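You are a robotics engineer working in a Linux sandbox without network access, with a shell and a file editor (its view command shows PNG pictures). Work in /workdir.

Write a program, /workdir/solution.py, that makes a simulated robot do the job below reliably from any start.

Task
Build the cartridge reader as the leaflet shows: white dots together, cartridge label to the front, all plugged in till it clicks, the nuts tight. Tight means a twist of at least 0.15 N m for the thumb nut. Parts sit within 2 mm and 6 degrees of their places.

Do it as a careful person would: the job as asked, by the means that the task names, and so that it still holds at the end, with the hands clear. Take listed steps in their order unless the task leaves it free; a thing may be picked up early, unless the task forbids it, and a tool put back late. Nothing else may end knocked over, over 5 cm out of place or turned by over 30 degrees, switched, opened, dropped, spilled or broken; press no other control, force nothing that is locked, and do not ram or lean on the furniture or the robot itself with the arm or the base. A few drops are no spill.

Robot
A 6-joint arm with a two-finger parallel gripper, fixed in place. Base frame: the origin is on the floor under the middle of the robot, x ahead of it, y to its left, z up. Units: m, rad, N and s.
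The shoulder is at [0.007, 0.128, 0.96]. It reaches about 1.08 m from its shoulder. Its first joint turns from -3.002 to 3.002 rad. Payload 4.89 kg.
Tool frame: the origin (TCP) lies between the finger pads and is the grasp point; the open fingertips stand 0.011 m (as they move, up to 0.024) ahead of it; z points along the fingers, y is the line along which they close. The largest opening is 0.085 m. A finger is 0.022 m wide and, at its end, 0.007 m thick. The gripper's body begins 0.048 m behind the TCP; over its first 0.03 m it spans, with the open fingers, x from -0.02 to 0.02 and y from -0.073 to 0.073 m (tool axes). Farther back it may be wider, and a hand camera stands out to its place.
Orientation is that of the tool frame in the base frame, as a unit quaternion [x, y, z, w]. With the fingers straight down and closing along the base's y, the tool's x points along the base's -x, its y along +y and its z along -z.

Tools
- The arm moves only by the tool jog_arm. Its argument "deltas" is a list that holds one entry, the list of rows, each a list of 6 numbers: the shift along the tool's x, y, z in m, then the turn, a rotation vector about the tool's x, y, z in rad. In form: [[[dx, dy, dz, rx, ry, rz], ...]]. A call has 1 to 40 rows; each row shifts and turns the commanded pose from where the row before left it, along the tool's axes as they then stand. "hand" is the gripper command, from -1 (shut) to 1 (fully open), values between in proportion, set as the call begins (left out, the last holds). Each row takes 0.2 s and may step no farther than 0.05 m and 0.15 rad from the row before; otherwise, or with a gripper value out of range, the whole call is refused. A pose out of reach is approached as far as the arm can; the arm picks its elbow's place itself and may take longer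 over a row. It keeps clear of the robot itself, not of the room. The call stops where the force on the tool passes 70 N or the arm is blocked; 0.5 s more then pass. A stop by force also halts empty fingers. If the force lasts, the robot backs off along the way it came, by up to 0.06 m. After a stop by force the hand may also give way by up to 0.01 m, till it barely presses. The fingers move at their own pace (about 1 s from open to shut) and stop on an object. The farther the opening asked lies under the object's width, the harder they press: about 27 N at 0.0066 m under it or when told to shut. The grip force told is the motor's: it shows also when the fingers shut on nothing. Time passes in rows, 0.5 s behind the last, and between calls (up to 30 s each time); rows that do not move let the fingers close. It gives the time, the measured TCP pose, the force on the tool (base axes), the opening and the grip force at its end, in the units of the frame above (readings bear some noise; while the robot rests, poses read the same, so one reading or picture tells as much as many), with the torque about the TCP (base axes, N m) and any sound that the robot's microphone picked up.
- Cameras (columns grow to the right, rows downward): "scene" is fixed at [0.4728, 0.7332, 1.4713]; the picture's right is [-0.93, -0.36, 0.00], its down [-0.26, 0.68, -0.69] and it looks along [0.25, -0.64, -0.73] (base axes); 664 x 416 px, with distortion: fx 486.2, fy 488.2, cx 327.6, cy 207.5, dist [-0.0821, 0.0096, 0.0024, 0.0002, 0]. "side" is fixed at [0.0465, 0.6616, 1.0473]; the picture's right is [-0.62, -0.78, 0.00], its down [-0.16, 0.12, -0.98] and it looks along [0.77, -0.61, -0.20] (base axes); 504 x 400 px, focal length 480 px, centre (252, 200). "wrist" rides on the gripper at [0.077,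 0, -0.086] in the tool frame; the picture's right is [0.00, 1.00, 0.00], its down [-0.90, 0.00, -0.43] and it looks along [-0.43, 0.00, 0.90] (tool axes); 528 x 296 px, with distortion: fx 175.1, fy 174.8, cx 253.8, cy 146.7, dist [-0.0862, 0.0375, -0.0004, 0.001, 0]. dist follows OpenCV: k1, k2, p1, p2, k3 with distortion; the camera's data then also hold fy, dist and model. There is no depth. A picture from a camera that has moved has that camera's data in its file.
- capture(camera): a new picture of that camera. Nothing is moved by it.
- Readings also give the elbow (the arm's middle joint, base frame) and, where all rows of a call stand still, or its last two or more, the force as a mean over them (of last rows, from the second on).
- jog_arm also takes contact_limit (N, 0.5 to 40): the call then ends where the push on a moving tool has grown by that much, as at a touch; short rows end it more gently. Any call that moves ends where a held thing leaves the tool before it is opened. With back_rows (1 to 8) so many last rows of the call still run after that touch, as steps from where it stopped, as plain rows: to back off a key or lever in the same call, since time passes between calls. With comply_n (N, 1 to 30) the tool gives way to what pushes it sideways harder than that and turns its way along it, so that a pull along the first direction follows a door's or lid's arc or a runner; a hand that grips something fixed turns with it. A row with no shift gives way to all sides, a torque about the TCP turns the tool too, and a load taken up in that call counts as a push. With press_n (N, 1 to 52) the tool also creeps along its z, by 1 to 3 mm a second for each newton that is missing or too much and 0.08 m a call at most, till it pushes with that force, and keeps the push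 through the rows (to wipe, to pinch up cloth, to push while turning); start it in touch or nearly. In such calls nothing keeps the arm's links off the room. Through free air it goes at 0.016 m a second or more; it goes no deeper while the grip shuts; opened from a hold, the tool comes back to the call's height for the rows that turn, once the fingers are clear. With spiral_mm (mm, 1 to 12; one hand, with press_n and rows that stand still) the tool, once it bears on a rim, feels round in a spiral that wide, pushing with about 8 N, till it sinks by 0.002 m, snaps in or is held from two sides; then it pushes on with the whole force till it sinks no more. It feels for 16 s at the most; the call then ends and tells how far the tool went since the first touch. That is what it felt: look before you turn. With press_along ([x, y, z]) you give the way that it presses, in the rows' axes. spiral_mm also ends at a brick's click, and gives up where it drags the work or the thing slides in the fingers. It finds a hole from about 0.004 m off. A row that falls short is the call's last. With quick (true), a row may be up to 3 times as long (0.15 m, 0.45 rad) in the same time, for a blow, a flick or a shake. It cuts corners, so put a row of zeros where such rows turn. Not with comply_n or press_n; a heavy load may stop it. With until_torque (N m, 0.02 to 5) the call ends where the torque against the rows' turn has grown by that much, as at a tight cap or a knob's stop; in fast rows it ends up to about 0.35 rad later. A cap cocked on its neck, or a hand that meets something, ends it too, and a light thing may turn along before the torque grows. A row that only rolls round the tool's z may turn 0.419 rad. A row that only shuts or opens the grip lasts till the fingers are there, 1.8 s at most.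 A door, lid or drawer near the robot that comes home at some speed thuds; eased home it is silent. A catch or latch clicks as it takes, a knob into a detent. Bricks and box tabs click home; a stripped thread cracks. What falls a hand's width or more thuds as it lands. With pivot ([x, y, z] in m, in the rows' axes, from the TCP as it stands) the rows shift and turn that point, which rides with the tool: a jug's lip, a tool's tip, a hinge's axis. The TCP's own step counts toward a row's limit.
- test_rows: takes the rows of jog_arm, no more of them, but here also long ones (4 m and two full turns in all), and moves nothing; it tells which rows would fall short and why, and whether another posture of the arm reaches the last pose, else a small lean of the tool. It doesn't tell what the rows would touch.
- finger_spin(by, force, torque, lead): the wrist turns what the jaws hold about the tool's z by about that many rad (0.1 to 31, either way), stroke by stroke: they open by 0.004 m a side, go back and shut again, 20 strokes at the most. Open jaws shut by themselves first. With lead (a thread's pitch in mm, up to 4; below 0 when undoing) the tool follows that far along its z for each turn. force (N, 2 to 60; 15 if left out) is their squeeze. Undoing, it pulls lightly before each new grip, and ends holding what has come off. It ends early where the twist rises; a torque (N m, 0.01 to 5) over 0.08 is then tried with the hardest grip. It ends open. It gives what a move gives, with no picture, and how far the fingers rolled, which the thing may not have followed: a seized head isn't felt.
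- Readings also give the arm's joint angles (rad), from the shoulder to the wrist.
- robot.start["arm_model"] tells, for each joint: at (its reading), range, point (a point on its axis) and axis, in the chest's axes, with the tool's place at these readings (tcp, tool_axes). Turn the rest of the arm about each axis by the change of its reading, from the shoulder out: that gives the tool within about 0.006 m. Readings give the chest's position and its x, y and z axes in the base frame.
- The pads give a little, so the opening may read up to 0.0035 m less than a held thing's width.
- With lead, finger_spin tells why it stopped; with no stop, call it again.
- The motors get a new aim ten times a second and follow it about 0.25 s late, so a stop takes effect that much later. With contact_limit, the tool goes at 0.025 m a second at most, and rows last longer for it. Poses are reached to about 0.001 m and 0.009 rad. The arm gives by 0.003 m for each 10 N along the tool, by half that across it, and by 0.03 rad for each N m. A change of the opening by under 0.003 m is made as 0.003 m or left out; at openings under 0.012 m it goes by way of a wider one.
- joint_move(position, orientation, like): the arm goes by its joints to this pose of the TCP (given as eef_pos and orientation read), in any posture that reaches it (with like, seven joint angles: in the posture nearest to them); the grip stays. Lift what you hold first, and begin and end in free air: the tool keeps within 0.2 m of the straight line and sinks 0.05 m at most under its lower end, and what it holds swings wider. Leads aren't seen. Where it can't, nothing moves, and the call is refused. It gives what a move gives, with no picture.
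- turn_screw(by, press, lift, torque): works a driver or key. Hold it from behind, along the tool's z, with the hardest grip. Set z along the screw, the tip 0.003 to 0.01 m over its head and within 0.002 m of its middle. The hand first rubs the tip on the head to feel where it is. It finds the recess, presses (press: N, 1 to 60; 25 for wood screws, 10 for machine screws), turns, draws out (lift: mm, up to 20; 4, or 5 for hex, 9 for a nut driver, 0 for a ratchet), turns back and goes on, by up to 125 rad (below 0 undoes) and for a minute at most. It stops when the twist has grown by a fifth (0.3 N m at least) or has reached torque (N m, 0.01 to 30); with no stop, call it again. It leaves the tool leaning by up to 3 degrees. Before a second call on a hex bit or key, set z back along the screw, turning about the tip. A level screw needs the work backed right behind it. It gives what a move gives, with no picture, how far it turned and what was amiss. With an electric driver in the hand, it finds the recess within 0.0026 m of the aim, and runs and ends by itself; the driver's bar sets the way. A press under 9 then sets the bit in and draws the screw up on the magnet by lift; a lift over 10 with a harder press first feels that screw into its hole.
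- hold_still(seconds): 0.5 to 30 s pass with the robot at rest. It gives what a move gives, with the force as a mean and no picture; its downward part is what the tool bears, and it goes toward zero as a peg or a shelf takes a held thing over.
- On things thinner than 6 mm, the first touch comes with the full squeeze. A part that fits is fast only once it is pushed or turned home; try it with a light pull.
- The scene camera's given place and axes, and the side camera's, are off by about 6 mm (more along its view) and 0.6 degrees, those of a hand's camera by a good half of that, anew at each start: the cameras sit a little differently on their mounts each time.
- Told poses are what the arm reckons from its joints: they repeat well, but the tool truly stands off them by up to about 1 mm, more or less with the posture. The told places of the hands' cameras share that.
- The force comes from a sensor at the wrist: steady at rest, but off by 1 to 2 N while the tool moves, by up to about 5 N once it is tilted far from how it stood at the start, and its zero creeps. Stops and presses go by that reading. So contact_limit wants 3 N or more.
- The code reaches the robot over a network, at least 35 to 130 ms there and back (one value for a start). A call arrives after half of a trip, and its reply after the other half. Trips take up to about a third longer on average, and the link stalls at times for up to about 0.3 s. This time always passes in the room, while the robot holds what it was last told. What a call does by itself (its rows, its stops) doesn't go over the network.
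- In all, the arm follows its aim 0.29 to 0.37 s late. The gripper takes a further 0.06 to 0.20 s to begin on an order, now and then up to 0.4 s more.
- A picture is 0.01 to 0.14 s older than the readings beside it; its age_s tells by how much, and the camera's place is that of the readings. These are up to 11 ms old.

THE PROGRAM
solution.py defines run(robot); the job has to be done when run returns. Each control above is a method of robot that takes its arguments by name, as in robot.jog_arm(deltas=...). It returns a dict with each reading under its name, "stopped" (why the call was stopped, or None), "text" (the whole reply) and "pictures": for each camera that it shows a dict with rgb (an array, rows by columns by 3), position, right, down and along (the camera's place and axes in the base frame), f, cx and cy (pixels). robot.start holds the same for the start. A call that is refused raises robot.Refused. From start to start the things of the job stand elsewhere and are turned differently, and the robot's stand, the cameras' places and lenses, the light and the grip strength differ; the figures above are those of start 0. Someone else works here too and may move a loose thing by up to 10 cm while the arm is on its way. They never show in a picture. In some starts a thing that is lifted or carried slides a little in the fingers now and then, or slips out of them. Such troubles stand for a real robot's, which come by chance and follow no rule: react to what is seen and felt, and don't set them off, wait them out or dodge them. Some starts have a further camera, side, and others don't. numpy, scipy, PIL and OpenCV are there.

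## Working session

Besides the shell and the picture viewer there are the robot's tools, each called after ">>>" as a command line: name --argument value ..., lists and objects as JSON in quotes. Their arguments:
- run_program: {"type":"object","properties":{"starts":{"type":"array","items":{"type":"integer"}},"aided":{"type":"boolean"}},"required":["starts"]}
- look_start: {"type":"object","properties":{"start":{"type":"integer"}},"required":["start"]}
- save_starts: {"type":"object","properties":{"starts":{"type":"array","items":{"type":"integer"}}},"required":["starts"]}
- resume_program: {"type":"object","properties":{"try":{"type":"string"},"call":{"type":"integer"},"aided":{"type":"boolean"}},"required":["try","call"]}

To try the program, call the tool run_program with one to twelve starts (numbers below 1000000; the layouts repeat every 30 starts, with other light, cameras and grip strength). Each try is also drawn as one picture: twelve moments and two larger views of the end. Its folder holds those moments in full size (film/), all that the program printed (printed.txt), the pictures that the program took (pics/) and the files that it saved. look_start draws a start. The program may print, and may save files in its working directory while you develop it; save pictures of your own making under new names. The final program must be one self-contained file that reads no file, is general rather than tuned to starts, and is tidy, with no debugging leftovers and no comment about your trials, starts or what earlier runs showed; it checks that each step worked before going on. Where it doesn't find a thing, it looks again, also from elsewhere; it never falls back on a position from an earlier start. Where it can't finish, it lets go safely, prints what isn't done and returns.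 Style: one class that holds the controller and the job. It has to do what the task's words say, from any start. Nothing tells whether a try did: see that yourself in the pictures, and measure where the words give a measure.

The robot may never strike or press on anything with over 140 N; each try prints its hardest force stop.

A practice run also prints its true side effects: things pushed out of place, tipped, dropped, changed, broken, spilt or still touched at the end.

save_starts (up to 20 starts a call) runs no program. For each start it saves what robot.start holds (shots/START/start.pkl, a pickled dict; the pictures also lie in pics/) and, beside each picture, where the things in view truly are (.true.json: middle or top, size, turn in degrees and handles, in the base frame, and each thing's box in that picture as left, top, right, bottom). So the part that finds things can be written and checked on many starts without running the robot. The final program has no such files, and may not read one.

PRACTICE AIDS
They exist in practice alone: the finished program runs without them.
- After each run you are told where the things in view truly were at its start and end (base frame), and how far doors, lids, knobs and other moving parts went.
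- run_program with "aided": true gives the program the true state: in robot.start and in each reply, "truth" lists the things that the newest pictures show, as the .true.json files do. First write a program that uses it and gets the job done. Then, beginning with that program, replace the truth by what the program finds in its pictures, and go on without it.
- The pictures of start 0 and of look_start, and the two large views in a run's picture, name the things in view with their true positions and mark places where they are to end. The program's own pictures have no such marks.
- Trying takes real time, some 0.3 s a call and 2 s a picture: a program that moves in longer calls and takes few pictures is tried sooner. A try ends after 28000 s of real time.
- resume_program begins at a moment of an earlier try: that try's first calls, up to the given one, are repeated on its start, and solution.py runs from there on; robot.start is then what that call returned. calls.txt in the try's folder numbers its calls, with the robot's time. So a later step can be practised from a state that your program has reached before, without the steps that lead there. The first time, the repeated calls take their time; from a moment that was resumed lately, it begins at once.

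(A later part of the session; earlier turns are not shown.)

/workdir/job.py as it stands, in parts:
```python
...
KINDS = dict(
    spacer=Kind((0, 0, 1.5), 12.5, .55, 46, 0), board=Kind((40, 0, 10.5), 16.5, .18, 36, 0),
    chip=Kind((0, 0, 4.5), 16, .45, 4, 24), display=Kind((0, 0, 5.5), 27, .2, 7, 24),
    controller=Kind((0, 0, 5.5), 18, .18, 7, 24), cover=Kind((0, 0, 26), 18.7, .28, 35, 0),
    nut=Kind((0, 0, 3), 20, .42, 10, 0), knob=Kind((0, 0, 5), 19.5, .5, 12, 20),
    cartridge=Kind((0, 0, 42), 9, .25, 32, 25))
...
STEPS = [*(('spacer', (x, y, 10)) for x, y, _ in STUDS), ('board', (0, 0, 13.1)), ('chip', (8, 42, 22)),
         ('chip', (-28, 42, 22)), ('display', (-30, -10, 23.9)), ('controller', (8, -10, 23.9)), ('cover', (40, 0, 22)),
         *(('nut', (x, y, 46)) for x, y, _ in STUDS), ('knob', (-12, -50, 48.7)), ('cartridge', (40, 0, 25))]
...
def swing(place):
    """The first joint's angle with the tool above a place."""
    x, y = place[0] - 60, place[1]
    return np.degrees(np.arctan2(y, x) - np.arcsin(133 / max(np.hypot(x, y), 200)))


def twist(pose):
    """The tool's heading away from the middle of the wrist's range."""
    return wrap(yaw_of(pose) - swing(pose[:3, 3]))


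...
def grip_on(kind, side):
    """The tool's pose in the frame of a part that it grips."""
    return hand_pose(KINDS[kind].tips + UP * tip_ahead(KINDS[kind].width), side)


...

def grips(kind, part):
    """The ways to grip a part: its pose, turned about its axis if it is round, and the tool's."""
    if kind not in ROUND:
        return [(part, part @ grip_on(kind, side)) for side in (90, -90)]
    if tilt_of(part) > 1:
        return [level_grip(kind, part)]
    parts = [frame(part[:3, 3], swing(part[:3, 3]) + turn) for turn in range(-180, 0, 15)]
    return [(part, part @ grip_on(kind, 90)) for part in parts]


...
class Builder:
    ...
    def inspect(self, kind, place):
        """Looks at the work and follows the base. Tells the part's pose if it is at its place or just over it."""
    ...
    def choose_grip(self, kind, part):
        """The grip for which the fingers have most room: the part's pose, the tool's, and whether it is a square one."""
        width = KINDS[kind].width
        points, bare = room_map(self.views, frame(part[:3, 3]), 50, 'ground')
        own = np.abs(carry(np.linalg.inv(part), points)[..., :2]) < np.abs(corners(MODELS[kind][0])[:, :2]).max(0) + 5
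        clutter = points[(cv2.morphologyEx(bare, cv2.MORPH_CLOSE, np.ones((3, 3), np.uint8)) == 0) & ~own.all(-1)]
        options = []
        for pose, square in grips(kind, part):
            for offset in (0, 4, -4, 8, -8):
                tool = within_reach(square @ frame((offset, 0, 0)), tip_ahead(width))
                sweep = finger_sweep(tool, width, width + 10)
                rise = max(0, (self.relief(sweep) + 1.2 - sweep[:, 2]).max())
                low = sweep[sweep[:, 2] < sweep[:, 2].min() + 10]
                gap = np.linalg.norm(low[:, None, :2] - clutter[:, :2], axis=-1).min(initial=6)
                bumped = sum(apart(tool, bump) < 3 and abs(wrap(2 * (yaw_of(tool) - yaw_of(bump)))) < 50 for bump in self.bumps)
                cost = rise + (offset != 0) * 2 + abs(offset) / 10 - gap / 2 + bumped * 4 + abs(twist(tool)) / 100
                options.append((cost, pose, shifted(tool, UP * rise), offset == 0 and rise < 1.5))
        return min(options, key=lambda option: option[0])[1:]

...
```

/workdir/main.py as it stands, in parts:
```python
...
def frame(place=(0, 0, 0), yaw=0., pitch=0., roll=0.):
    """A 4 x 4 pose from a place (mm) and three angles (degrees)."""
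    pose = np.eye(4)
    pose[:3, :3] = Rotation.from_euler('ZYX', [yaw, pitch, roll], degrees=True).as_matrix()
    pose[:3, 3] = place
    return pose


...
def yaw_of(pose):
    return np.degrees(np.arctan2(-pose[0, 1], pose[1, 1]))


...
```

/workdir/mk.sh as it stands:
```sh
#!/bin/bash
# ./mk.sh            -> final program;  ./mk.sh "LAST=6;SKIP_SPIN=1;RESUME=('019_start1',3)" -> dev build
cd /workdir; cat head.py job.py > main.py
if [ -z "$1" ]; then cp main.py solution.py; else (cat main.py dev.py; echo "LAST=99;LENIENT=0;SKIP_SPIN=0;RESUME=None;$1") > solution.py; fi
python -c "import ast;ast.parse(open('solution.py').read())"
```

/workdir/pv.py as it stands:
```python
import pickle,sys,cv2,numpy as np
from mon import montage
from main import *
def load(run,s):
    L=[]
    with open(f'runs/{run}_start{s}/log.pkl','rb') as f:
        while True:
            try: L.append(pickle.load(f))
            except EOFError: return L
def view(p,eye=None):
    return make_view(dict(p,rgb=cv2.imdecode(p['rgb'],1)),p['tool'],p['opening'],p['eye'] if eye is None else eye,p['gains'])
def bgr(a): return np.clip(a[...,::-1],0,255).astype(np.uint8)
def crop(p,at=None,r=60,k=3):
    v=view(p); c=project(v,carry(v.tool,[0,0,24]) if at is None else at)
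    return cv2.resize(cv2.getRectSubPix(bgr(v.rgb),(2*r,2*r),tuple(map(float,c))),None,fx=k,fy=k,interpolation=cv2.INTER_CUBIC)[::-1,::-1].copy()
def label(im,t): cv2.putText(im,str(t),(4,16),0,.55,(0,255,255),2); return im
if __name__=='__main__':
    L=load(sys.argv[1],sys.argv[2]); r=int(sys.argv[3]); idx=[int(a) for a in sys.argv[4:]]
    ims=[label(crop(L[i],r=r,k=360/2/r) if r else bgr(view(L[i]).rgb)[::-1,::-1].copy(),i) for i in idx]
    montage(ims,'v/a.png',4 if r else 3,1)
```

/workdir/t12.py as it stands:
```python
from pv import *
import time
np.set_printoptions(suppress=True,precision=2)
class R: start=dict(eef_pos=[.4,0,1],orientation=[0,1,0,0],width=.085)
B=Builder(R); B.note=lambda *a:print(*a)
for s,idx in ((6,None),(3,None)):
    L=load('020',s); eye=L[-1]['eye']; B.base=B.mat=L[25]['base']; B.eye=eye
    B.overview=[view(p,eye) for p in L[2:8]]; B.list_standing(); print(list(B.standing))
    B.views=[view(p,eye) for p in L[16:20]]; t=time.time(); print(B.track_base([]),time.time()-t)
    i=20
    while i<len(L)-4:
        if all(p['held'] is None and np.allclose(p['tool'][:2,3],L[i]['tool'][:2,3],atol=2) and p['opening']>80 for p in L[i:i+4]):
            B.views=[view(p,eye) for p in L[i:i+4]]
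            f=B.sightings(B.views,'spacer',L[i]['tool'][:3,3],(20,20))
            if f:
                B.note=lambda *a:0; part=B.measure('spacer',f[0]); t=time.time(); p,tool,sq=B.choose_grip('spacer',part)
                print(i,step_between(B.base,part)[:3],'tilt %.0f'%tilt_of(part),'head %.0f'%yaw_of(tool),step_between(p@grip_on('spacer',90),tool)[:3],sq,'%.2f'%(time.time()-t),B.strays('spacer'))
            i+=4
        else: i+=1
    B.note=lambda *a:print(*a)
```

```bash
cd /workdir && python - <<'EOF'
s=open('job.py').read()
s=s.replace('''def grips(kind, part):
    """The ways to grip a part: its pose, turned about its axis if it is round, and the tool's."""''','''def grips(kind, part, yaw):
    """The ways to grip a part: its pose, turned from yaw in steps if it is round, and the tool's."""''')
s=s.replace('''    parts = [frame(part[:3, 3], swing(part[:3, 3]) + turn) for turn in range(-180, 0, 15)]
''','''    parts = [frame(part[:3, 3], yaw + turn) for turn in range(0, 360, 15)]
    parts = [part for part in parts if abs(twist(part @ grip_on(kind, 90))) < 98]
''')
s=s.replace("in grips(kind, part):","in grips(kind, part, yaw_of(self.mat)):")
open('job.py','w').write(s)
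EOF
./mk.sh "LENIENT=1"; export OPENBLAS_NUM_THREADS=1; python t12.py | grep head | head -6 | cut -c1-100
```

```text
20 [ 59.25 163.88   0.4 ] tilt 0 head 90 [-8.  0.  0.] False 0.14 []
25 [ 60.6  162.52   0.38] tilt 0 head 90 [-8. -0.  0.] False 0.13 []
30 [ 61.04 162.64   0.28] tilt 0 head 90 [-8.  0.  0.] False 0.13 []
35 [ 61.69 162.75   0.51] tilt 0 head 90 [-8. -0.  0.] False 0.12 [array([[  1.  ,   0.  ,   0.  , 7
40 [ 62.12 162.62   0.3 ] tilt 0 head 90 [-8.  0.  0.] False 0.13 []
45 [ 62.63 162.83   0.5 ] tilt 0 head 90 [-8.  0.  0.] False 0.12 []
```

>>> run_program --starts '[0,1,2,3,5,6,7,8,9,14,17,23]' --aided true

```text
start 0: the program ran to its end; ended at 510 s after 389 calls; force stops 0; side effects: none; picture: runs/021_start0/film.png
truly, at the start (base frame, m): spacer middle [0.648, 0.058, 0.749], turned 158.0 degrees; spacer middle [0.75, 0.329, 0.749], turned -7.0 degrees; spacer middle [0.64, 0.336, 0.749], turned -124.0 degrees; spacer middle [0.629, 0.142, 0.749], turned -65.0 degrees; reader board middle [0.875, 0.376, 0.771], turned 93.0 degrees; clear cover middle [0.85, -0.079, 0.761], turned -90.0 degrees; memory chip middle [0.745, 0.274, 0.748], turned -118.0 degrees; memory chip middle [0.63, 0.282, 0.748], turned 67.0 degrees; controller module middle [0.623, 0.393, 0.748], turned 81.0 degrees; display module middle [0.742, 0.37, 0.75], turned -172.0 degrees; thumb nut middle [0.745, -0.011, 0.75], turned -73.0 degrees; thumb nut middle [0.735, -0.059, 0.75], turned -90.0 degrees; thumb nut middle [0.675, -0.004, 0.75], turned -90.0 degrees; thumb nut middle [0.675, -0.059, 0.75], turned -90.0 degrees; menu knob middle [0.763, -0.192, 0.75], turned -162.0 degrees; game cartridge middle [0.735, -0.126, 0.773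], turned -90.0 degrees
truly, at the end (base frame, m): spacer middle [0.837, 0.061, 0.759], turned 161.0 degrees; spacer middle [0.733, 0.211, 0.759], turned -7.0 degrees; spacer middle [0.837, 0.211, 0.759], turned -123.0 degrees; spacer middle [0.733, 0.061, 0.759], turned -66.0 degrees; reader board middle [0.784, 0.136, 0.784], turned -90.0 degrees; clear cover middle [0.85, -0.079, 0.761], turned -90.0 degrees; memory chip middle [0.744, 0.275, 0.748], turned -117.0 degrees; memory chip middle [0.63, 0.282, 0.748], turned 67.0 degrees; controller module middle [0.623, 0.393, 0.748], turned 81.0 degrees; display module middle [0.742, 0.37, 0.75], turned -172.0 degrees; thumb nut middle [0.745, -0.011, 0.75], turned -73.0 degrees; thumb nut middle [0.735, -0.059, 0.75], turned -90.0 degrees; thumb nut middle [0.675, -0.004, 0.75], turned -90.0 degrees; thumb nut middle [0.675, -0.059, 0.75], turned -90.0 degrees; menu knob middle [0.763, -0.192, 0.75], turned -162.0 degrees; game cartridge middle [0.735, -0.126, 0.773], turned -90.0 degrees

start 1: the program ran to its end; ended at 1701 s after 753 calls; force stops 0; side effects: none; picture: runs/021_start1/film.png
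truly, at the start (base frame, m): spacer middle [0.568, -0.116, 0.747], turned 132.0 degrees; spacer middle [0.621, 0.228, 0.749], turned 100.0 degrees; spacer middle [0.571, 0.107, 0.748], turned 92.0 degrees; spacer middle [0.567, 0.004, 0.745], turned 76.0 degrees; reader board middle [0.8, 0.251, 0.771], turned -90.0 degrees; clear cover middle [0.824, -0.192, 0.759], turned -172.0 degrees; memory chip middle [0.685, 0.186, 0.748], turned -90.0 degrees; memory chip middle [0.582, 0.185, 0.748], turned -162.0 degrees; controller module middle [0.569, 0.25, 0.75], turned 142.0 degrees; display module middle [0.664, 0.254, 0.75], turned 12.0 degrees; thumb nut middle [0.667, -0.121, 0.75], turned -161.0 degrees; thumb nut middle [0.685, -0.159, 0.75], turned -90.0 degrees; thumb nut middle [0.625, -0.104, 0.75], turned -90.0 degrees; thumb nut middle [0.637, -0.171, 0.75], turned 137.0 degrees; menu knob middle [0.651, -0.334, 0.747], turned -112.0 degrees; game cartridge middle [0.685, -0.226, 0.773], turned -90.0 degrees
truly, at the end (base frame, m): spacer middle [0.682, -0.039, 0.759], turned 140.0 degrees; spacer middle [0.785, 0.114, 0.759], turned 91.0 degrees; spacer middle [0.681, 0.112, 0.759], turned 93.0 degrees; spacer middle [0.787, -0.036, 0.759], turned 48.0 degrees; reader board middle [0.734, 0.038, 0.784], turned -89.0 degrees; clear cover middle [0.734, 0.038, 0.782], turned -89.0 degrees; memory chip middle [0.741, 0.08, 0.77], turned -89.0 degrees; memory chip middle [0.705, 0.08, 0.77], turned -89.0 degrees; controller module middle [0.742, 0.028, 0.774], turned -89.0 degrees; display module middle [0.704, 0.028, 0.774], turned -89.0 degrees; thumb nut middle [0.68, 0.112, 0.796], turned 172.0 degrees; thumb nut middle [0.784, 0.114, 0.796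], turned -104.0 degrees; thumb nut middle [0.787, -0.036, 0.796], turned -125.0 degrees; thumb nut middle [0.683, -0.038, 0.796], turned 101.0 degrees; menu knob middle [0.722, -0.012, 0.8], turned -108.0 degrees; game cartridge middle [0.774, 0.039, 0.798], turned -89.0 degrees

start 2: the program ran to its end; ended at 1014 s after 743 calls; force stops 0; side effects: none; picture: runs/021_start2/film.png
truly, at the start (base frame, m): spacer middle [0.574, 0.068, 0.749], turned -139.0 degrees; spacer middle [0.521, 0.0, 0.747], turned 109.0 degrees; spacer middle [0.542, 0.047, 0.749], turned 145.0 degrees; spacer middle [0.56, -0.017, 0.749], turned 77.0 degrees; reader board middle [0.762, 0.262, 0.768], turned -179.0 degrees; clear cover middle [0.777, -0.177, 0.761], turned 109.0 degrees; memory chip middle [0.635, 0.186, 0.748], turned -90.0 degrees; memory chip middle [0.53, 0.186, 0.748], turned -162.0 degrees; controller module middle [0.635, 0.261, 0.751], turned -90.0 degrees; display module middle [0.515, 0.33, 0.748], turned -46.0 degrees; thumb nut middle [0.635, -0.104, 0.75], turned -90.0 degrees; thumb nut middle [0.635, -0.159, 0.75], turned -90.0 degrees; thumb nut middle [0.58, -0.115, 0.75], turned 25.0 degrees; thumb nut middle [0.565, -0.172, 0.75], turned 131.0 degrees; menu knob middle [0.687, -0.322, 0.747], turned -117.0 degrees; game cartridge middle [0.635, -0.226, 0.773], turned -90.0 degrees
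truly, at the end (base frame, m): spacer middle [0.631, 0.11, 0.759], turned -83.0 degrees; spacer middle [0.735, 0.108, 0.759], turned 148.0 degrees; reader board middle [0.681, 0.033, 0.784], turned -91.0 degrees; clear cover middle [0.777, -0.177, 0.761], turned 109.0 degrees; memory chip middle [0.69, 0.075, 0.77], turned -91.0 degrees; memory chip middle [0.654, 0.076, 0.77], turned -91.0 degrees; controller module middle [0.656, 0.18, 0.751], turned -84.0 degrees; display module middle [0.651, 0.024, 0.774], turned -91.0 degrees; thumb nut middle [0.635, -0.104, 0.75], turned -90.0 degrees; thumb nut middle [0.635, -0.159, 0.75], turned -90.0 degrees; thumb nut middle [0.58, -0.115, 0.75], turned 25.0 degrees; thumb nut middle [0.565, -0.172, 0.75], turned 131.0 degrees; menu knob middle [0.687, -0.322, 0.747], turned -117.0 degrees; game cartridge middle [0.635, -0.226, 0.773], turned -90.0 degrees; reader base middle [0.681, 0.034, 0.772], turned -91.0 degrees; reader kit mat middle [0.675, 0.036, 0.746], turned -90.0 degrees

start 3: the program ran to its end; ended at 710 s after 495 calls; force stops 0; side effects: none; picture: runs/021_start3/film.png
truly, at the start (base frame, m): spacer middle [0.52, 0.039, 0.749], turned -3.0 degrees; spacer middle [0.495, 0.15, 0.749], turned 140.0 degrees; spacer middle [0.584, -0.022, 0.749], turned -87.0 degrees; spacer middle [0.468, 0.216, 0.747], turned -170.0 degrees; reader board middle [0.714, 0.356, 0.771], turned 11.0 degrees; clear cover middle [0.7, -0.129, 0.761], turned -90.0 degrees; memory chip middle [0.608, 0.199, 0.748], turned -163.0 degrees; memory chip middle [0.467, -0.005, 0.747], turned 12.0 degrees; controller module middle [0.585, 0.311, 0.751], turned -90.0 degrees; display module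 middle [0.489, 0.342, 0.75], turned 102.0 degrees; thumb nut middle [0.585, -0.054, 0.75], turned -90.0 degrees; thumb nut middle [0.569, -0.116, 0.75], turned -47.0 degrees; thumb nut middle [0.525, -0.054, 0.75], turned -90.0 degrees; thumb nut middle [0.525, -0.109, 0.75], turned -90.0 degrees; menu knob middle [0.495, -0.168, 0.751], turned -164.0 degrees; game cartridge middle [0.585, -0.176, 0.773], turned -90.0 degrees
truly, at the end (base frame, m): spacer middle [0.688, 0.161, 0.759], turned 7.0 degrees; spacer middle [0.583, 0.161, 0.759], turned 152.0 degrees; spacer middle [0.687, 0.011, 0.759], turned -40.0 degrees; spacer middle [0.584, 0.011, 0.759], turned -145.0 degrees; reader board middle [0.462, 0.326, 0.762], turned 102.0 degrees; clear cover middle [0.7, -0.129, 0.761], turned -90.0 degrees; memory chip middle [0.464, 0.283, 0.749], turned 102.0 degrees; memory chip middle [0.499, 0.291, 0.753], turned 102.0 degrees; controller module middle [0.585, 0.311, 0.751], turned -90.0 degrees; display module middle [0.49, 0.342, 0.756], turned 102.0 degrees; thumb nut middle [0.585, -0.054, 0.75], turned -90.0 degrees; thumb nut middle [0.569, -0.116, 0.75], turned -47.0 degrees; thumb nut middle [0.525, -0.054, 0.75], turned -90.0 degrees; thumb nut middle [0.525, -0.109, 0.75], turned -90.0 degrees; menu knob middle [0.495, -0.168, 0.751], turned -164.0 degrees; game cartridge middle [0.585, -0.176, 0.773], turned -90.0 degrees

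start 5: the program ran to its end; ended at 1691 s after 714 calls; force stops 0; side effects: none; picture: runs/021_start5/film.png
truly, at the start (base frame, m): spacer middle [0.616, 0.251, 0.745], turned 76.0 degrees; spacer middle [0.692, 0.079, 0.749], turned -76.0 degrees; spacer middle [0.754, -0.031, 0.749], turned -146.0 degrees; spacer middle [0.617, 0.086, 0.745], turned 0.0 degrees; reader board middle [0.881, 0.291, 0.768], turned -177.0 degrees; clear cover middle [0.862, -0.104, 0.761], turned 93.0 degrees; memory chip middle [0.744, 0.276, 0.748], turned 24.0 degrees; memory chip middle [0.648, 0.159, 0.748], turned -51.0 degrees; controller module middle [0.752, 0.351, 0.751], turned 119.0 degrees; display module middle [0.621, 0.336, 0.75], turned -4.0 degrees; thumb nut middle [0.716, -0.046, 0.75], turned -81.0 degrees; thumb nut middle [0.735, -0.109, 0.75], turned -90.0 degrees; thumb nut middle [0.675, -0.054, 0.75], turned -90.0 degrees; thumb nut middle [0.665, -0.115, 0.75], turned -169.0 degrees; menu knob middle [0.656, -0.194, 0.751], turned -163.0 degrees; game cartridge middle [0.735, -0.176, 0.773], turned -90.0 degrees
truly, at the end (base frame, m): spacer middle [0.734, 0.011, 0.759], turned 81.0 degrees; spacer middle [0.838, 0.161, 0.759], turned -74.0 degrees; spacer middle [0.838, 0.011, 0.759], turned -142.0 degrees; spacer middle [0.734, 0.162, 0.759], turned -14.0 degrees; reader board middle [0.785, 0.086, 0.784], turned -90.0 degrees; clear cover middle [0.786, 0.086, 0.782], turned -90.0 degrees; memory chip middle [0.758, 0.128, 0.77], turned -90.0 degrees; memory chip middle [0.794, 0.128, 0.77], turned -90.0 degrees; controller module middle [0.793, 0.075, 0.775], turned -90.0 degrees; display module middle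 [0.755, 0.076, 0.774], turned -90.0 degrees; thumb nut middle [0.733, 0.161, 0.796], turned -120.0 degrees; thumb nut middle [0.837, 0.161, 0.796], turned -98.0 degrees; thumb nut middle [0.837, 0.011, 0.796], turned -119.0 degrees; thumb nut middle [0.733, 0.011, 0.796], turned 154.0 degrees; menu knob middle [0.773, 0.036, 0.8], turned -163.0 degrees; game cartridge middle [0.826, 0.086, 0.798], turned -90.0 degrees

start 6: the program ran to its end; ended at 899 s after 623 calls; force stops 0; side effects: none; picture: runs/021_start6/film.png
truly, at the start (base frame, m): spacer middle [0.794, 0.25, 0.749], turned -64.0 degrees; spacer middle [0.609, 0.073, 0.749], turned 31.0 degrees; spacer middle [0.59, 0.112, 0.749], turned -58.0 degrees; spacer middle [0.615, 0.191, 0.749], turned -36.0 degrees; reader board middle [0.807, 0.345, 0.769], turned -176.0 degrees; clear cover middle [0.813, -0.122, 0.761], turned 75.0 degrees; memory chip middle [0.697, 0.248, 0.748], turned -40.0 degrees; memory chip middle [0.603, 0.256, 0.748], turned 85.0 degrees; controller module middle [0.685, 0.311, 0.751], turned -90.0 degrees; display module middle [0.578, 0.312, 0.748], turned 73.0 degrees; thumb nut middle [0.685, -0.054, 0.75], turned -90.0 degrees; thumb nut middle [0.685, -0.109, 0.75], turned -90.0 degrees; thumb nut middle [0.643, -0.064, 0.75], turned 134.0 degrees; thumb nut middle [0.625, -0.109, 0.75], turned -90.0 degrees; menu knob middle [0.613, -0.202, 0.751], turned 151.0 degrees; game cartridge middle [0.685, -0.176, 0.773], turned -90.0 degrees
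truly, at the end (base frame, m): reader board middle [0.735, 0.087, 0.784], turned -90.0 degrees; clear cover middle [0.813, -0.122, 0.761], turned 75.0 degrees; memory chip middle [0.743, 0.129, 0.77], turned -90.0 degrees; memory chip middle [0.707, 0.128, 0.77], turned -90.0 degrees; controller module middle [0.724, 0.316, 0.751], turned -84.0 degrees; display module middle [0.705, 0.076, 0.774], turned -90.0 degrees; thumb nut middle [0.685, -0.054, 0.75], turned -90.0 degrees; thumb nut middle [0.685, -0.109, 0.75], turned -90.0 degrees; thumb nut middle [0.643, -0.064, 0.75], turned 134.0 degrees; thumb nut middle [0.625, -0.109, 0.75], turned -90.0 degrees; menu knob middle [0.613, -0.202, 0.751], turned 151.0 degrees; game cartridge middle [0.685, -0.176, 0.773], turned -90.0 degrees; reader base middle [0.735, 0.086, 0.772], turned -90.0 degrees; reader kit mat middle [0.725, 0.086, 0.746], turned -90.0 degrees; cartridge reader leaflet middle [1.077, 0.095, 0.873], turned -103.0 degrees

start 7: the program ran to its end; ended at 1191 s after 868 calls; force stops 0; side effects: none; picture: runs/021_start7/film.png
truly, at the start (base frame, m): spacer middle [0.556, 0.042, 0.749], turned -160.0 degrees; spacer middle [0.517, 0.151, 0.745], turned -89.0 degrees; spacer middle [0.666, -0.026, 0.749], turned -166.0 degrees; spacer middle [0.516, 0.225, 0.746], turned 98.0 degrees; reader board middle [0.761, 0.371, 0.771], turned -93.0 degrees; clear cover middle [0.75, -0.079, 0.761], turned -90.0 degrees; memory chip middle [0.653, 0.251, 0.748], turned 18.0 degrees; memory chip middle [0.534, -0.012, 0.748], turned 90.0 degrees; controller module middle [0.635, 0.361, 0.751], turned -90.0 degrees; display module middle [0.521, 0.36, 0.75], turned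 -9.0 degrees; thumb nut middle [0.65, 0.015, 0.75], turned -37.0 degrees; thumb nut middle [0.635, -0.059, 0.75], turned -90.0 degrees; thumb nut middle [0.575, -0.004, 0.75], turned -90.0 degrees; thumb nut middle [0.575, -0.059, 0.75], turned -90.0 degrees; menu knob middle [0.528, -0.22, 0.747], turned 50.0 degrees; game cartridge middle [0.635, -0.126, 0.773], turned -90.0 degrees
truly, at the end (base frame, m): spacer middle [0.633, 0.211, 0.759], turned -82.0 degrees; spacer middle [0.737, 0.061, 0.759], turned -101.0 degrees; reader board middle [0.685, 0.136, 0.784], turned -90.0 degrees; clear cover middle [0.75, -0.079, 0.761], turned -90.0 degrees; memory chip middle [0.657, 0.178, 0.77], turned -89.0 degrees; memory chip middle [0.693, 0.178, 0.77], turned -90.0 degrees; controller module middle [0.636, 0.347, 0.751], turned -77.0 degrees; display module middle [0.655, 0.126, 0.774], turned -90.0 degrees; thumb nut middle [0.65, 0.015, 0.75], turned -37.0 degrees; thumb nut middle [0.635, -0.059, 0.75], turned -90.0 degrees; thumb nut middle [0.575, -0.004, 0.75], turned -90.0 degrees; thumb nut middle [0.575, -0.059, 0.75], turned -90.0 degrees; menu knob middle [0.528, -0.22, 0.747], turned 50.0 degrees; game cartridge middle [0.635, -0.126, 0.773], turned -90.0 degrees; reader base middle [0.684, 0.136, 0.772], turned -90.0 degrees; reader kit mat middle [0.675, 0.136, 0.746], turned -90.0 degrees

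start 8: the program ran to its end; ended at 847 s after 631 calls; force stops 0; side effects: none; picture: runs/021_start8/film.png
truly, at the start (base frame, m): spacer middle [0.583, 0.178, 0.749], turned 121.0 degrees; spacer middle [0.631, 0.301, 0.749], turned -5.0 degrees; spacer middle [0.586, 0.086, 0.749], turned 23.0 degrees; spacer middle [0.648, 0.088, 0.749], turned -110.0 degrees; reader board middle [0.8, 0.401, 0.771], turned -90.0 degrees; clear cover middle [0.832, -0.025, 0.761], turned -69.0 degrees; memory chip middle [0.712, 0.353, 0.748], turned 97.0 degrees; memory chip middle [0.62, 0.166, 0.749], turned 107.0 degrees; controller module middle [0.567, 0.42, 0.749], turned -161.0 degrees; display module middle [0.704, 0.496, 0.75], turned -113.0 degrees; thumb nut middle [0.685, 0.046, 0.75], turned -90.0 degrees; thumb nut middle [0.685, -0.009, 0.75], turned -90.0 degrees; thumb nut middle [0.625, 0.046, 0.75], turned -90.0 degrees; thumb nut middle [0.625, -0.009, 0.75], turned -90.0 degrees; menu knob middle [0.635, -0.175, 0.747], turned 42.0 degrees; game cartridge middle [0.685, -0.076, 0.773], turned -90.0 degrees
truly, at the end (base frame, m): spacer middle [0.684, 0.261, 0.759], turned 123.0 degrees; spacer middle [0.684, 0.111, 0.759], turned -5.0 degrees; reader board middle [0.736, 0.186, 0.784], turned -90.0 degrees; clear cover middle [0.832, -0.025, 0.761], turned -69.0 degrees; memory chip middle [0.743, 0.228, 0.77], turned -90.0 degrees; memory chip middle [0.707, 0.228, 0.77], turned -90.0 degrees; controller module middle [0.649, 0.303, 0.751], turned -151.0 degrees; display module middle [0.706, 0.176, 0.774], turned -90.0 degrees; thumb nut middle [0.685, 0.046, 0.75], turned -90.0 degrees; thumb nut middle [0.685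, -0.009, 0.75], turned -90.0 degrees; thumb nut middle [0.625, 0.046, 0.75], turned -90.0 degrees; thumb nut middle [0.625, -0.009, 0.75], turned -90.0 degrees; menu knob middle [0.635, -0.175, 0.747], turned 42.0 degrees; game cartridge middle [0.685, -0.076, 0.773], turned -90.0 degrees; reader base middle [0.735, 0.186, 0.772], turned -90.0 degrees; reader kit mat middle [0.725, 0.186, 0.746], turned -90.0 degrees

start 9: the program ran to its end; ended at 745 s after 513 calls; force stops 0; side effects: none; picture: runs/021_start9/film.png
truly, at the start (base frame, m): spacer middle [0.722, 0.254, 0.749], turned -12.0 degrees; spacer middle [0.698, 0.107, 0.749], turned 103.0 degrees; spacer middle [0.665, 0.244, 0.745], turned -140.0 degrees; spacer middle [0.683, -0.004, 0.749], turned -83.0 degrees; reader board middle [0.927, 0.281, 0.768], turned 168.0 degrees; clear cover middle [0.92, -0.132, 0.761], turned -36.0 degrees; memory chip middle [0.779, 0.262, 0.748], turned -177.0 degrees; memory chip middle [0.665, 0.126, 0.746], turned 99.0 degrees; controller module middle [0.698, 0.3, 0.751], turned 41.0 degrees; display module middle [0.667, 0.404, 0.748], turned 32.0 degrees; thumb nut middle [0.785, -0.054, 0.75], turned -90.0 degrees; thumb nut middle [0.785, -0.109, 0.75], turned -90.0 degrees; thumb nut middle [0.725, -0.054, 0.75], turned -90.0 degrees; thumb nut middle [0.738, -0.107, 0.75], turned 28.0 degrees; menu knob middle [0.744, -0.255, 0.747], turned -97.0 degrees; game cartridge middle [0.785, -0.176, 0.773], turned -90.0 degrees
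truly, at the end (base frame, m): spacer middle [0.784, 0.161, 0.759], turned -12.0 degrees; spacer middle [0.888, 0.011, 0.759], turned 109.0 degrees; spacer middle [0.784, 0.011, 0.759], turned -132.0 degrees; spacer middle [0.888, 0.161, 0.759], turned -81.0 degrees; reader board middle [0.641, 0.424, 0.76], turned 32.0 degrees; clear cover middle [0.92, -0.132, 0.761], turned -36.0 degrees; memory chip middle [0.602, 0.408, 0.743], turned 33.0 degrees; memory chip middle [0.622, 0.378, 0.745], turned 33.0 degrees; controller module middle [0.698, 0.3, 0.751], turned 41.0 degrees; display module middle [0.666, 0.405, 0.756], turned 32.0 degrees; thumb nut middle [0.785, -0.054, 0.75], turned -90.0 degrees; thumb nut middle [0.785, -0.109, 0.75], turned -90.0 degrees; thumb nut middle [0.725, -0.054, 0.75], turned -90.0 degrees; thumb nut middle [0.738, -0.107, 0.75], turned 28.0 degrees; menu knob middle [0.744, -0.255, 0.747], turned -97.0 degrees; game cartridge middle [0.785, -0.176, 0.773], turned -90.0 degrees

start 14: the program ran to its end; ended at 1124 s after 789 calls; force stops 0; side effects: none; picture: runs/021_start14/film.png
truly, at the start (base frame, m): spacer middle [0.59, 0.168, 0.749], turned 102.0 degrees; spacer middle [0.59, 0.059, 0.749], turned -150.0 degrees; spacer middle [0.595, -0.021, 0.749], turned 106.0 degrees; spacer middle [0.581, 0.009, 0.749], turned 100.0 degrees; reader board middle [0.804, 0.277, 0.768], turned -5.0 degrees; clear cover middle [0.8, -0.179, 0.761], turned -90.0 degrees; memory chip middle [0.685, 0.186, 0.748], turned -90.0 degrees; memory chip middle [0.587, 0.203, 0.748], turned -11.0 degrees; controller module middle [0.571, 0.284, 0.748], turned -76.0 degrees; display module middle [0.603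, 0.351, 0.748], turned -179.0 degrees; thumb nut middle [0.685, -0.104, 0.75], turned -90.0 degrees; thumb nut middle [0.685, -0.159, 0.75], turned -90.0 degrees; thumb nut middle [0.625, -0.104, 0.75], turned -90.0 degrees; thumb nut middle [0.623, -0.142, 0.75], turned -168.0 degrees; menu knob middle [0.619, -0.294, 0.747], turned 29.0 degrees; game cartridge middle [0.685, -0.226, 0.773], turned -90.0 degrees
truly, at the end (base frame, m): spacer middle [0.684, 0.111, 0.759], turned 116.0 degrees; spacer middle [0.684, -0.039, 0.759], turned -142.0 degrees; spacer middle [0.788, 0.111, 0.759], turned 96.0 degrees; spacer middle [0.788, -0.039, 0.759], turned 73.0 degrees; reader board middle [0.736, 0.036, 0.784], turned -90.0 degrees; clear cover middle [0.8, -0.179, 0.761], turned -90.0 degrees; memory chip middle [0.744, 0.078, 0.77], turned -90.0 degrees; memory chip middle [0.708, 0.078, 0.77], turned -90.0 degrees; controller module middle [0.673, 0.267, 0.751], turned -64.0 degrees; display module middle [0.706, 0.026, 0.774], turned -90.0 degrees; thumb nut middle [0.685, -0.104, 0.75], turned -90.0 degrees; thumb nut middle [0.685, -0.159, 0.75], turned -90.0 degrees; thumb nut middle [0.625, -0.104, 0.75], turned -90.0 degrees; thumb nut middle [0.623, -0.142, 0.75], turned -168.0 degrees; menu knob middle [0.619, -0.294, 0.747], turned 29.0 degrees; game cartridge middle [0.685, -0.226, 0.773], turned -90.0 degrees

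start 17: the program ran to its end; ended at 515 s after 374 calls; force stops 0; side effects: none; picture: runs/021_start17/film.png
truly, at the start (base frame, m): spacer middle [0.698, 0.081, 0.749], turned -60.0 degrees; spacer middle [0.694, 0.003, 0.749], turned -6.0 degrees; spacer middle [0.728, 0.251, 0.749], turned 25.0 degrees; spacer middle [0.743, 0.066, 0.749], turned -143.0 degrees; reader board middle [0.9, 0.351, 0.771], turned -90.0 degrees; clear cover middle [0.887, -0.067, 0.761], turned -98.0 degrees; memory chip middle [0.771, 0.259, 0.748], turned -178.0 degrees; memory chip middle [0.667, 0.285, 0.746], turned -125.0 degrees; controller module middle [0.785, 0.361, 0.751], turned -90.0 degrees; display module middle [0.671, 0.394, 0.748], turned 67.0 degrees; thumb nut middle [0.785, -0.004, 0.75], turned -90.0 degrees; thumb nut middle [0.785, -0.059, 0.75], turned -90.0 degrees; thumb nut middle [0.725, -0.004, 0.75], turned -90.0 degrees; thumb nut middle [0.71, -0.053, 0.75], turned 56.0 degrees; menu knob middle [0.704, -0.103, 0.751], turned 54.0 degrees; game cartridge middle [0.785, -0.126, 0.773], turned -90.0 degrees
truly, at the end (base frame, m): spacer middle [0.887, 0.211, 0.759], turned -69.0 degrees; spacer middle [0.783, 0.062, 0.759], turned 3.0 degrees; spacer middle [0.783, 0.212, 0.759], turned 28.0 degrees; spacer middle [0.887, 0.062, 0.759], turned -151.0 degrees; reader board middle [0.9, 0.351, 0.771], turned -90.0 degrees; clear cover middle [0.887, -0.067, 0.761], turned -98.0 degrees; memory chip middle [0.771, 0.259, 0.748], turned -178.0 degrees; memory chip middle [0.667, 0.285, 0.746], turned -125.0 degrees; controller module middle [0.785, 0.361, 0.751], turned -90.0 degrees; display module middle [0.671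, 0.394, 0.748], turned 67.0 degrees; thumb nut middle [0.785, -0.004, 0.75], turned -90.0 degrees; thumb nut middle [0.785, -0.059, 0.75], turned -90.0 degrees; thumb nut middle [0.725, -0.004, 0.75], turned -90.0 degrees; thumb nut middle [0.71, -0.053, 0.75], turned 56.0 degrees; menu knob middle [0.704, -0.103, 0.751], turned 54.0 degrees; game cartridge middle [0.785, -0.126, 0.773], turned -90.0 degrees

start 23: the program ran to its end; ended at 624 s after 442 calls; force stops 0; side effects: none; picture: runs/021_start23/film.png
truly, at the start (base frame, m): spacer middle [0.605, 0.159, 0.749], turned 72.0 degrees; spacer middle [0.604, 0.074, 0.749], turned 119.0 degrees; spacer middle [0.564, 0.189, 0.746], turned -97.0 degrees; spacer middle [0.586, 0.236, 0.749], turned 40.0 degrees; reader board middle [0.8, 0.351, 0.771], turned -90.0 degrees; clear cover middle [0.826, -0.079, 0.759], turned 165.0 degrees; memory chip middle [0.677, 0.259, 0.748], turned 22.0 degrees; memory chip middle [0.583, 0.306, 0.748], turned -21.0 degrees; controller module middle [0.685, 0.361, 0.751], turned -90.0 degrees; display module middle [0.589, 0.368, 0.75], turned 67.0 degrees; thumb nut middle [0.685, -0.004, 0.75], turned -90.0 degrees; thumb nut middle [0.685, -0.059, 0.75], turned -90.0 degrees; thumb nut middle [0.644, 0.003, 0.75], turned 77.0 degrees; thumb nut middle [0.625, -0.059, 0.75], turned -90.0 degrees; menu knob middle [0.618, -0.223, 0.747], turned 131.0 degrees; game cartridge middle [0.685, -0.126, 0.773], turned -90.0 degrees
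truly, at the end (base frame, m): spacer middle [0.682, 0.211, 0.759], turned 70.0 degrees; spacer middle [0.786, 0.211, 0.759], turned 111.0 degrees; spacer middle [0.682, 0.061, 0.759], turned 32.0 degrees; spacer middle [0.787, 0.061, 0.759], turned 35.0 degrees; reader board middle [0.734, 0.136, 0.784], turned -90.0 degrees; clear cover middle [0.826, -0.079, 0.759], turned 165.0 degrees; memory chip middle [0.678, 0.258, 0.748], turned 22.0 degrees; memory chip middle [0.583, 0.306, 0.748], turned -21.0 degrees; controller module middle [0.685, 0.361, 0.751], turned -90.0 degrees; display module middle [0.589, 0.368, 0.75], turned 67.0 degrees; thumb nut middle [0.685, -0.004, 0.75], turned -90.0 degrees; thumb nut middle [0.685, -0.059, 0.75], turned -90.0 degrees; thumb nut middle [0.644, 0.003, 0.75], turned 77.0 degrees; thumb nut middle [0.625, -0.059, 0.75], turned -90.0 degrees; menu knob middle [0.618, -0.223, 0.747], turned 131.0 degrees; game cartridge middle [0.685, -0.126, 0.773], turned -90.0 degrees
```

```bash
cd /workdir; for s in 0 2 3 6 7 8 9 14 17 23; do echo "--- $s"; grep -E "^Another|^Not fin|Error|== step" runs/021_start$s/out.txt | cut -c1-90 | awk '/== step/{st=$3;next}{print "step",st,$0}' | uniq -c; done
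```

```text
--- 0
      4 step 6 Another try at the chip: the grip missed it.
      2 step 6 Another try at the chip: the fingers met something.
      2 step 6 Another try at the chip: the grip missed it.
      1 step 6 Not finished: the chip couldn't be put in its place.
--- 2
      2 step 9 Another try at the controller: the grip missed it.
      1 step 9 Another try at the controller: it isn't where it was.
      2 step 9 Another try at the controller: the grip missed it.
      2 step 9 Another try at the controller: it isn't where it was.
      1 step 9 Another try at the controller: the grip missed it.
      1 step 9 Not finished: the controller couldn't be put in its place.
--- 3
      1 step 1 Another try at the spacer: the grip missed it.
      1 step 8 Another try at the display: it wouldn't go into its place.
      1 step 8 Not finished: the display wasn't found.
--- 6
      1 step 8 Another try at the display: it wouldn't go into its place.
      7 step 9 Another try at the controller: the grip missed it.
      1 step 9 Another try at the controller: the fingers met something.
      1 step 9 Not finished: the controller couldn't be put in its place.
--- 7
      1 step 9 Another try at the controller: it wouldn't lie flat.
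      7 step 9 Another try at the controller: the grip missed it.
      1 step 9 Not finished: the controller couldn't be put in its place.
--- 8
      1 step 9 Another try at the controller: it slipped out of the fingers.
      7 step 9 Another try at the controller: the grip missed it.
      1 step 9 Not finished: the controller couldn't be put in its place.
--- 9
      1 step 4 Another try at the spacer: the grip missed it.
      1 step 8 Another try at the display: it wouldn't go into its place.
      1 step 8 Not finished: the display wasn't found.
--- 14
      1 step 3 Another try at the spacer: the grip missed it.
      8 step 9 Another try at the controller: the grip missed it.
      1 step 9 Not finished: the controller couldn't be put in its place.
--- 17
      8 step 5 Another try at the board: the fingers met something.
      1 step 5 Not finished: the board couldn't be put in its place.
--- 23
      8 step 6 Another try at the chip: the grip missed it.
      1 step 6 Not finished: the chip couldn't be put in its place.
```

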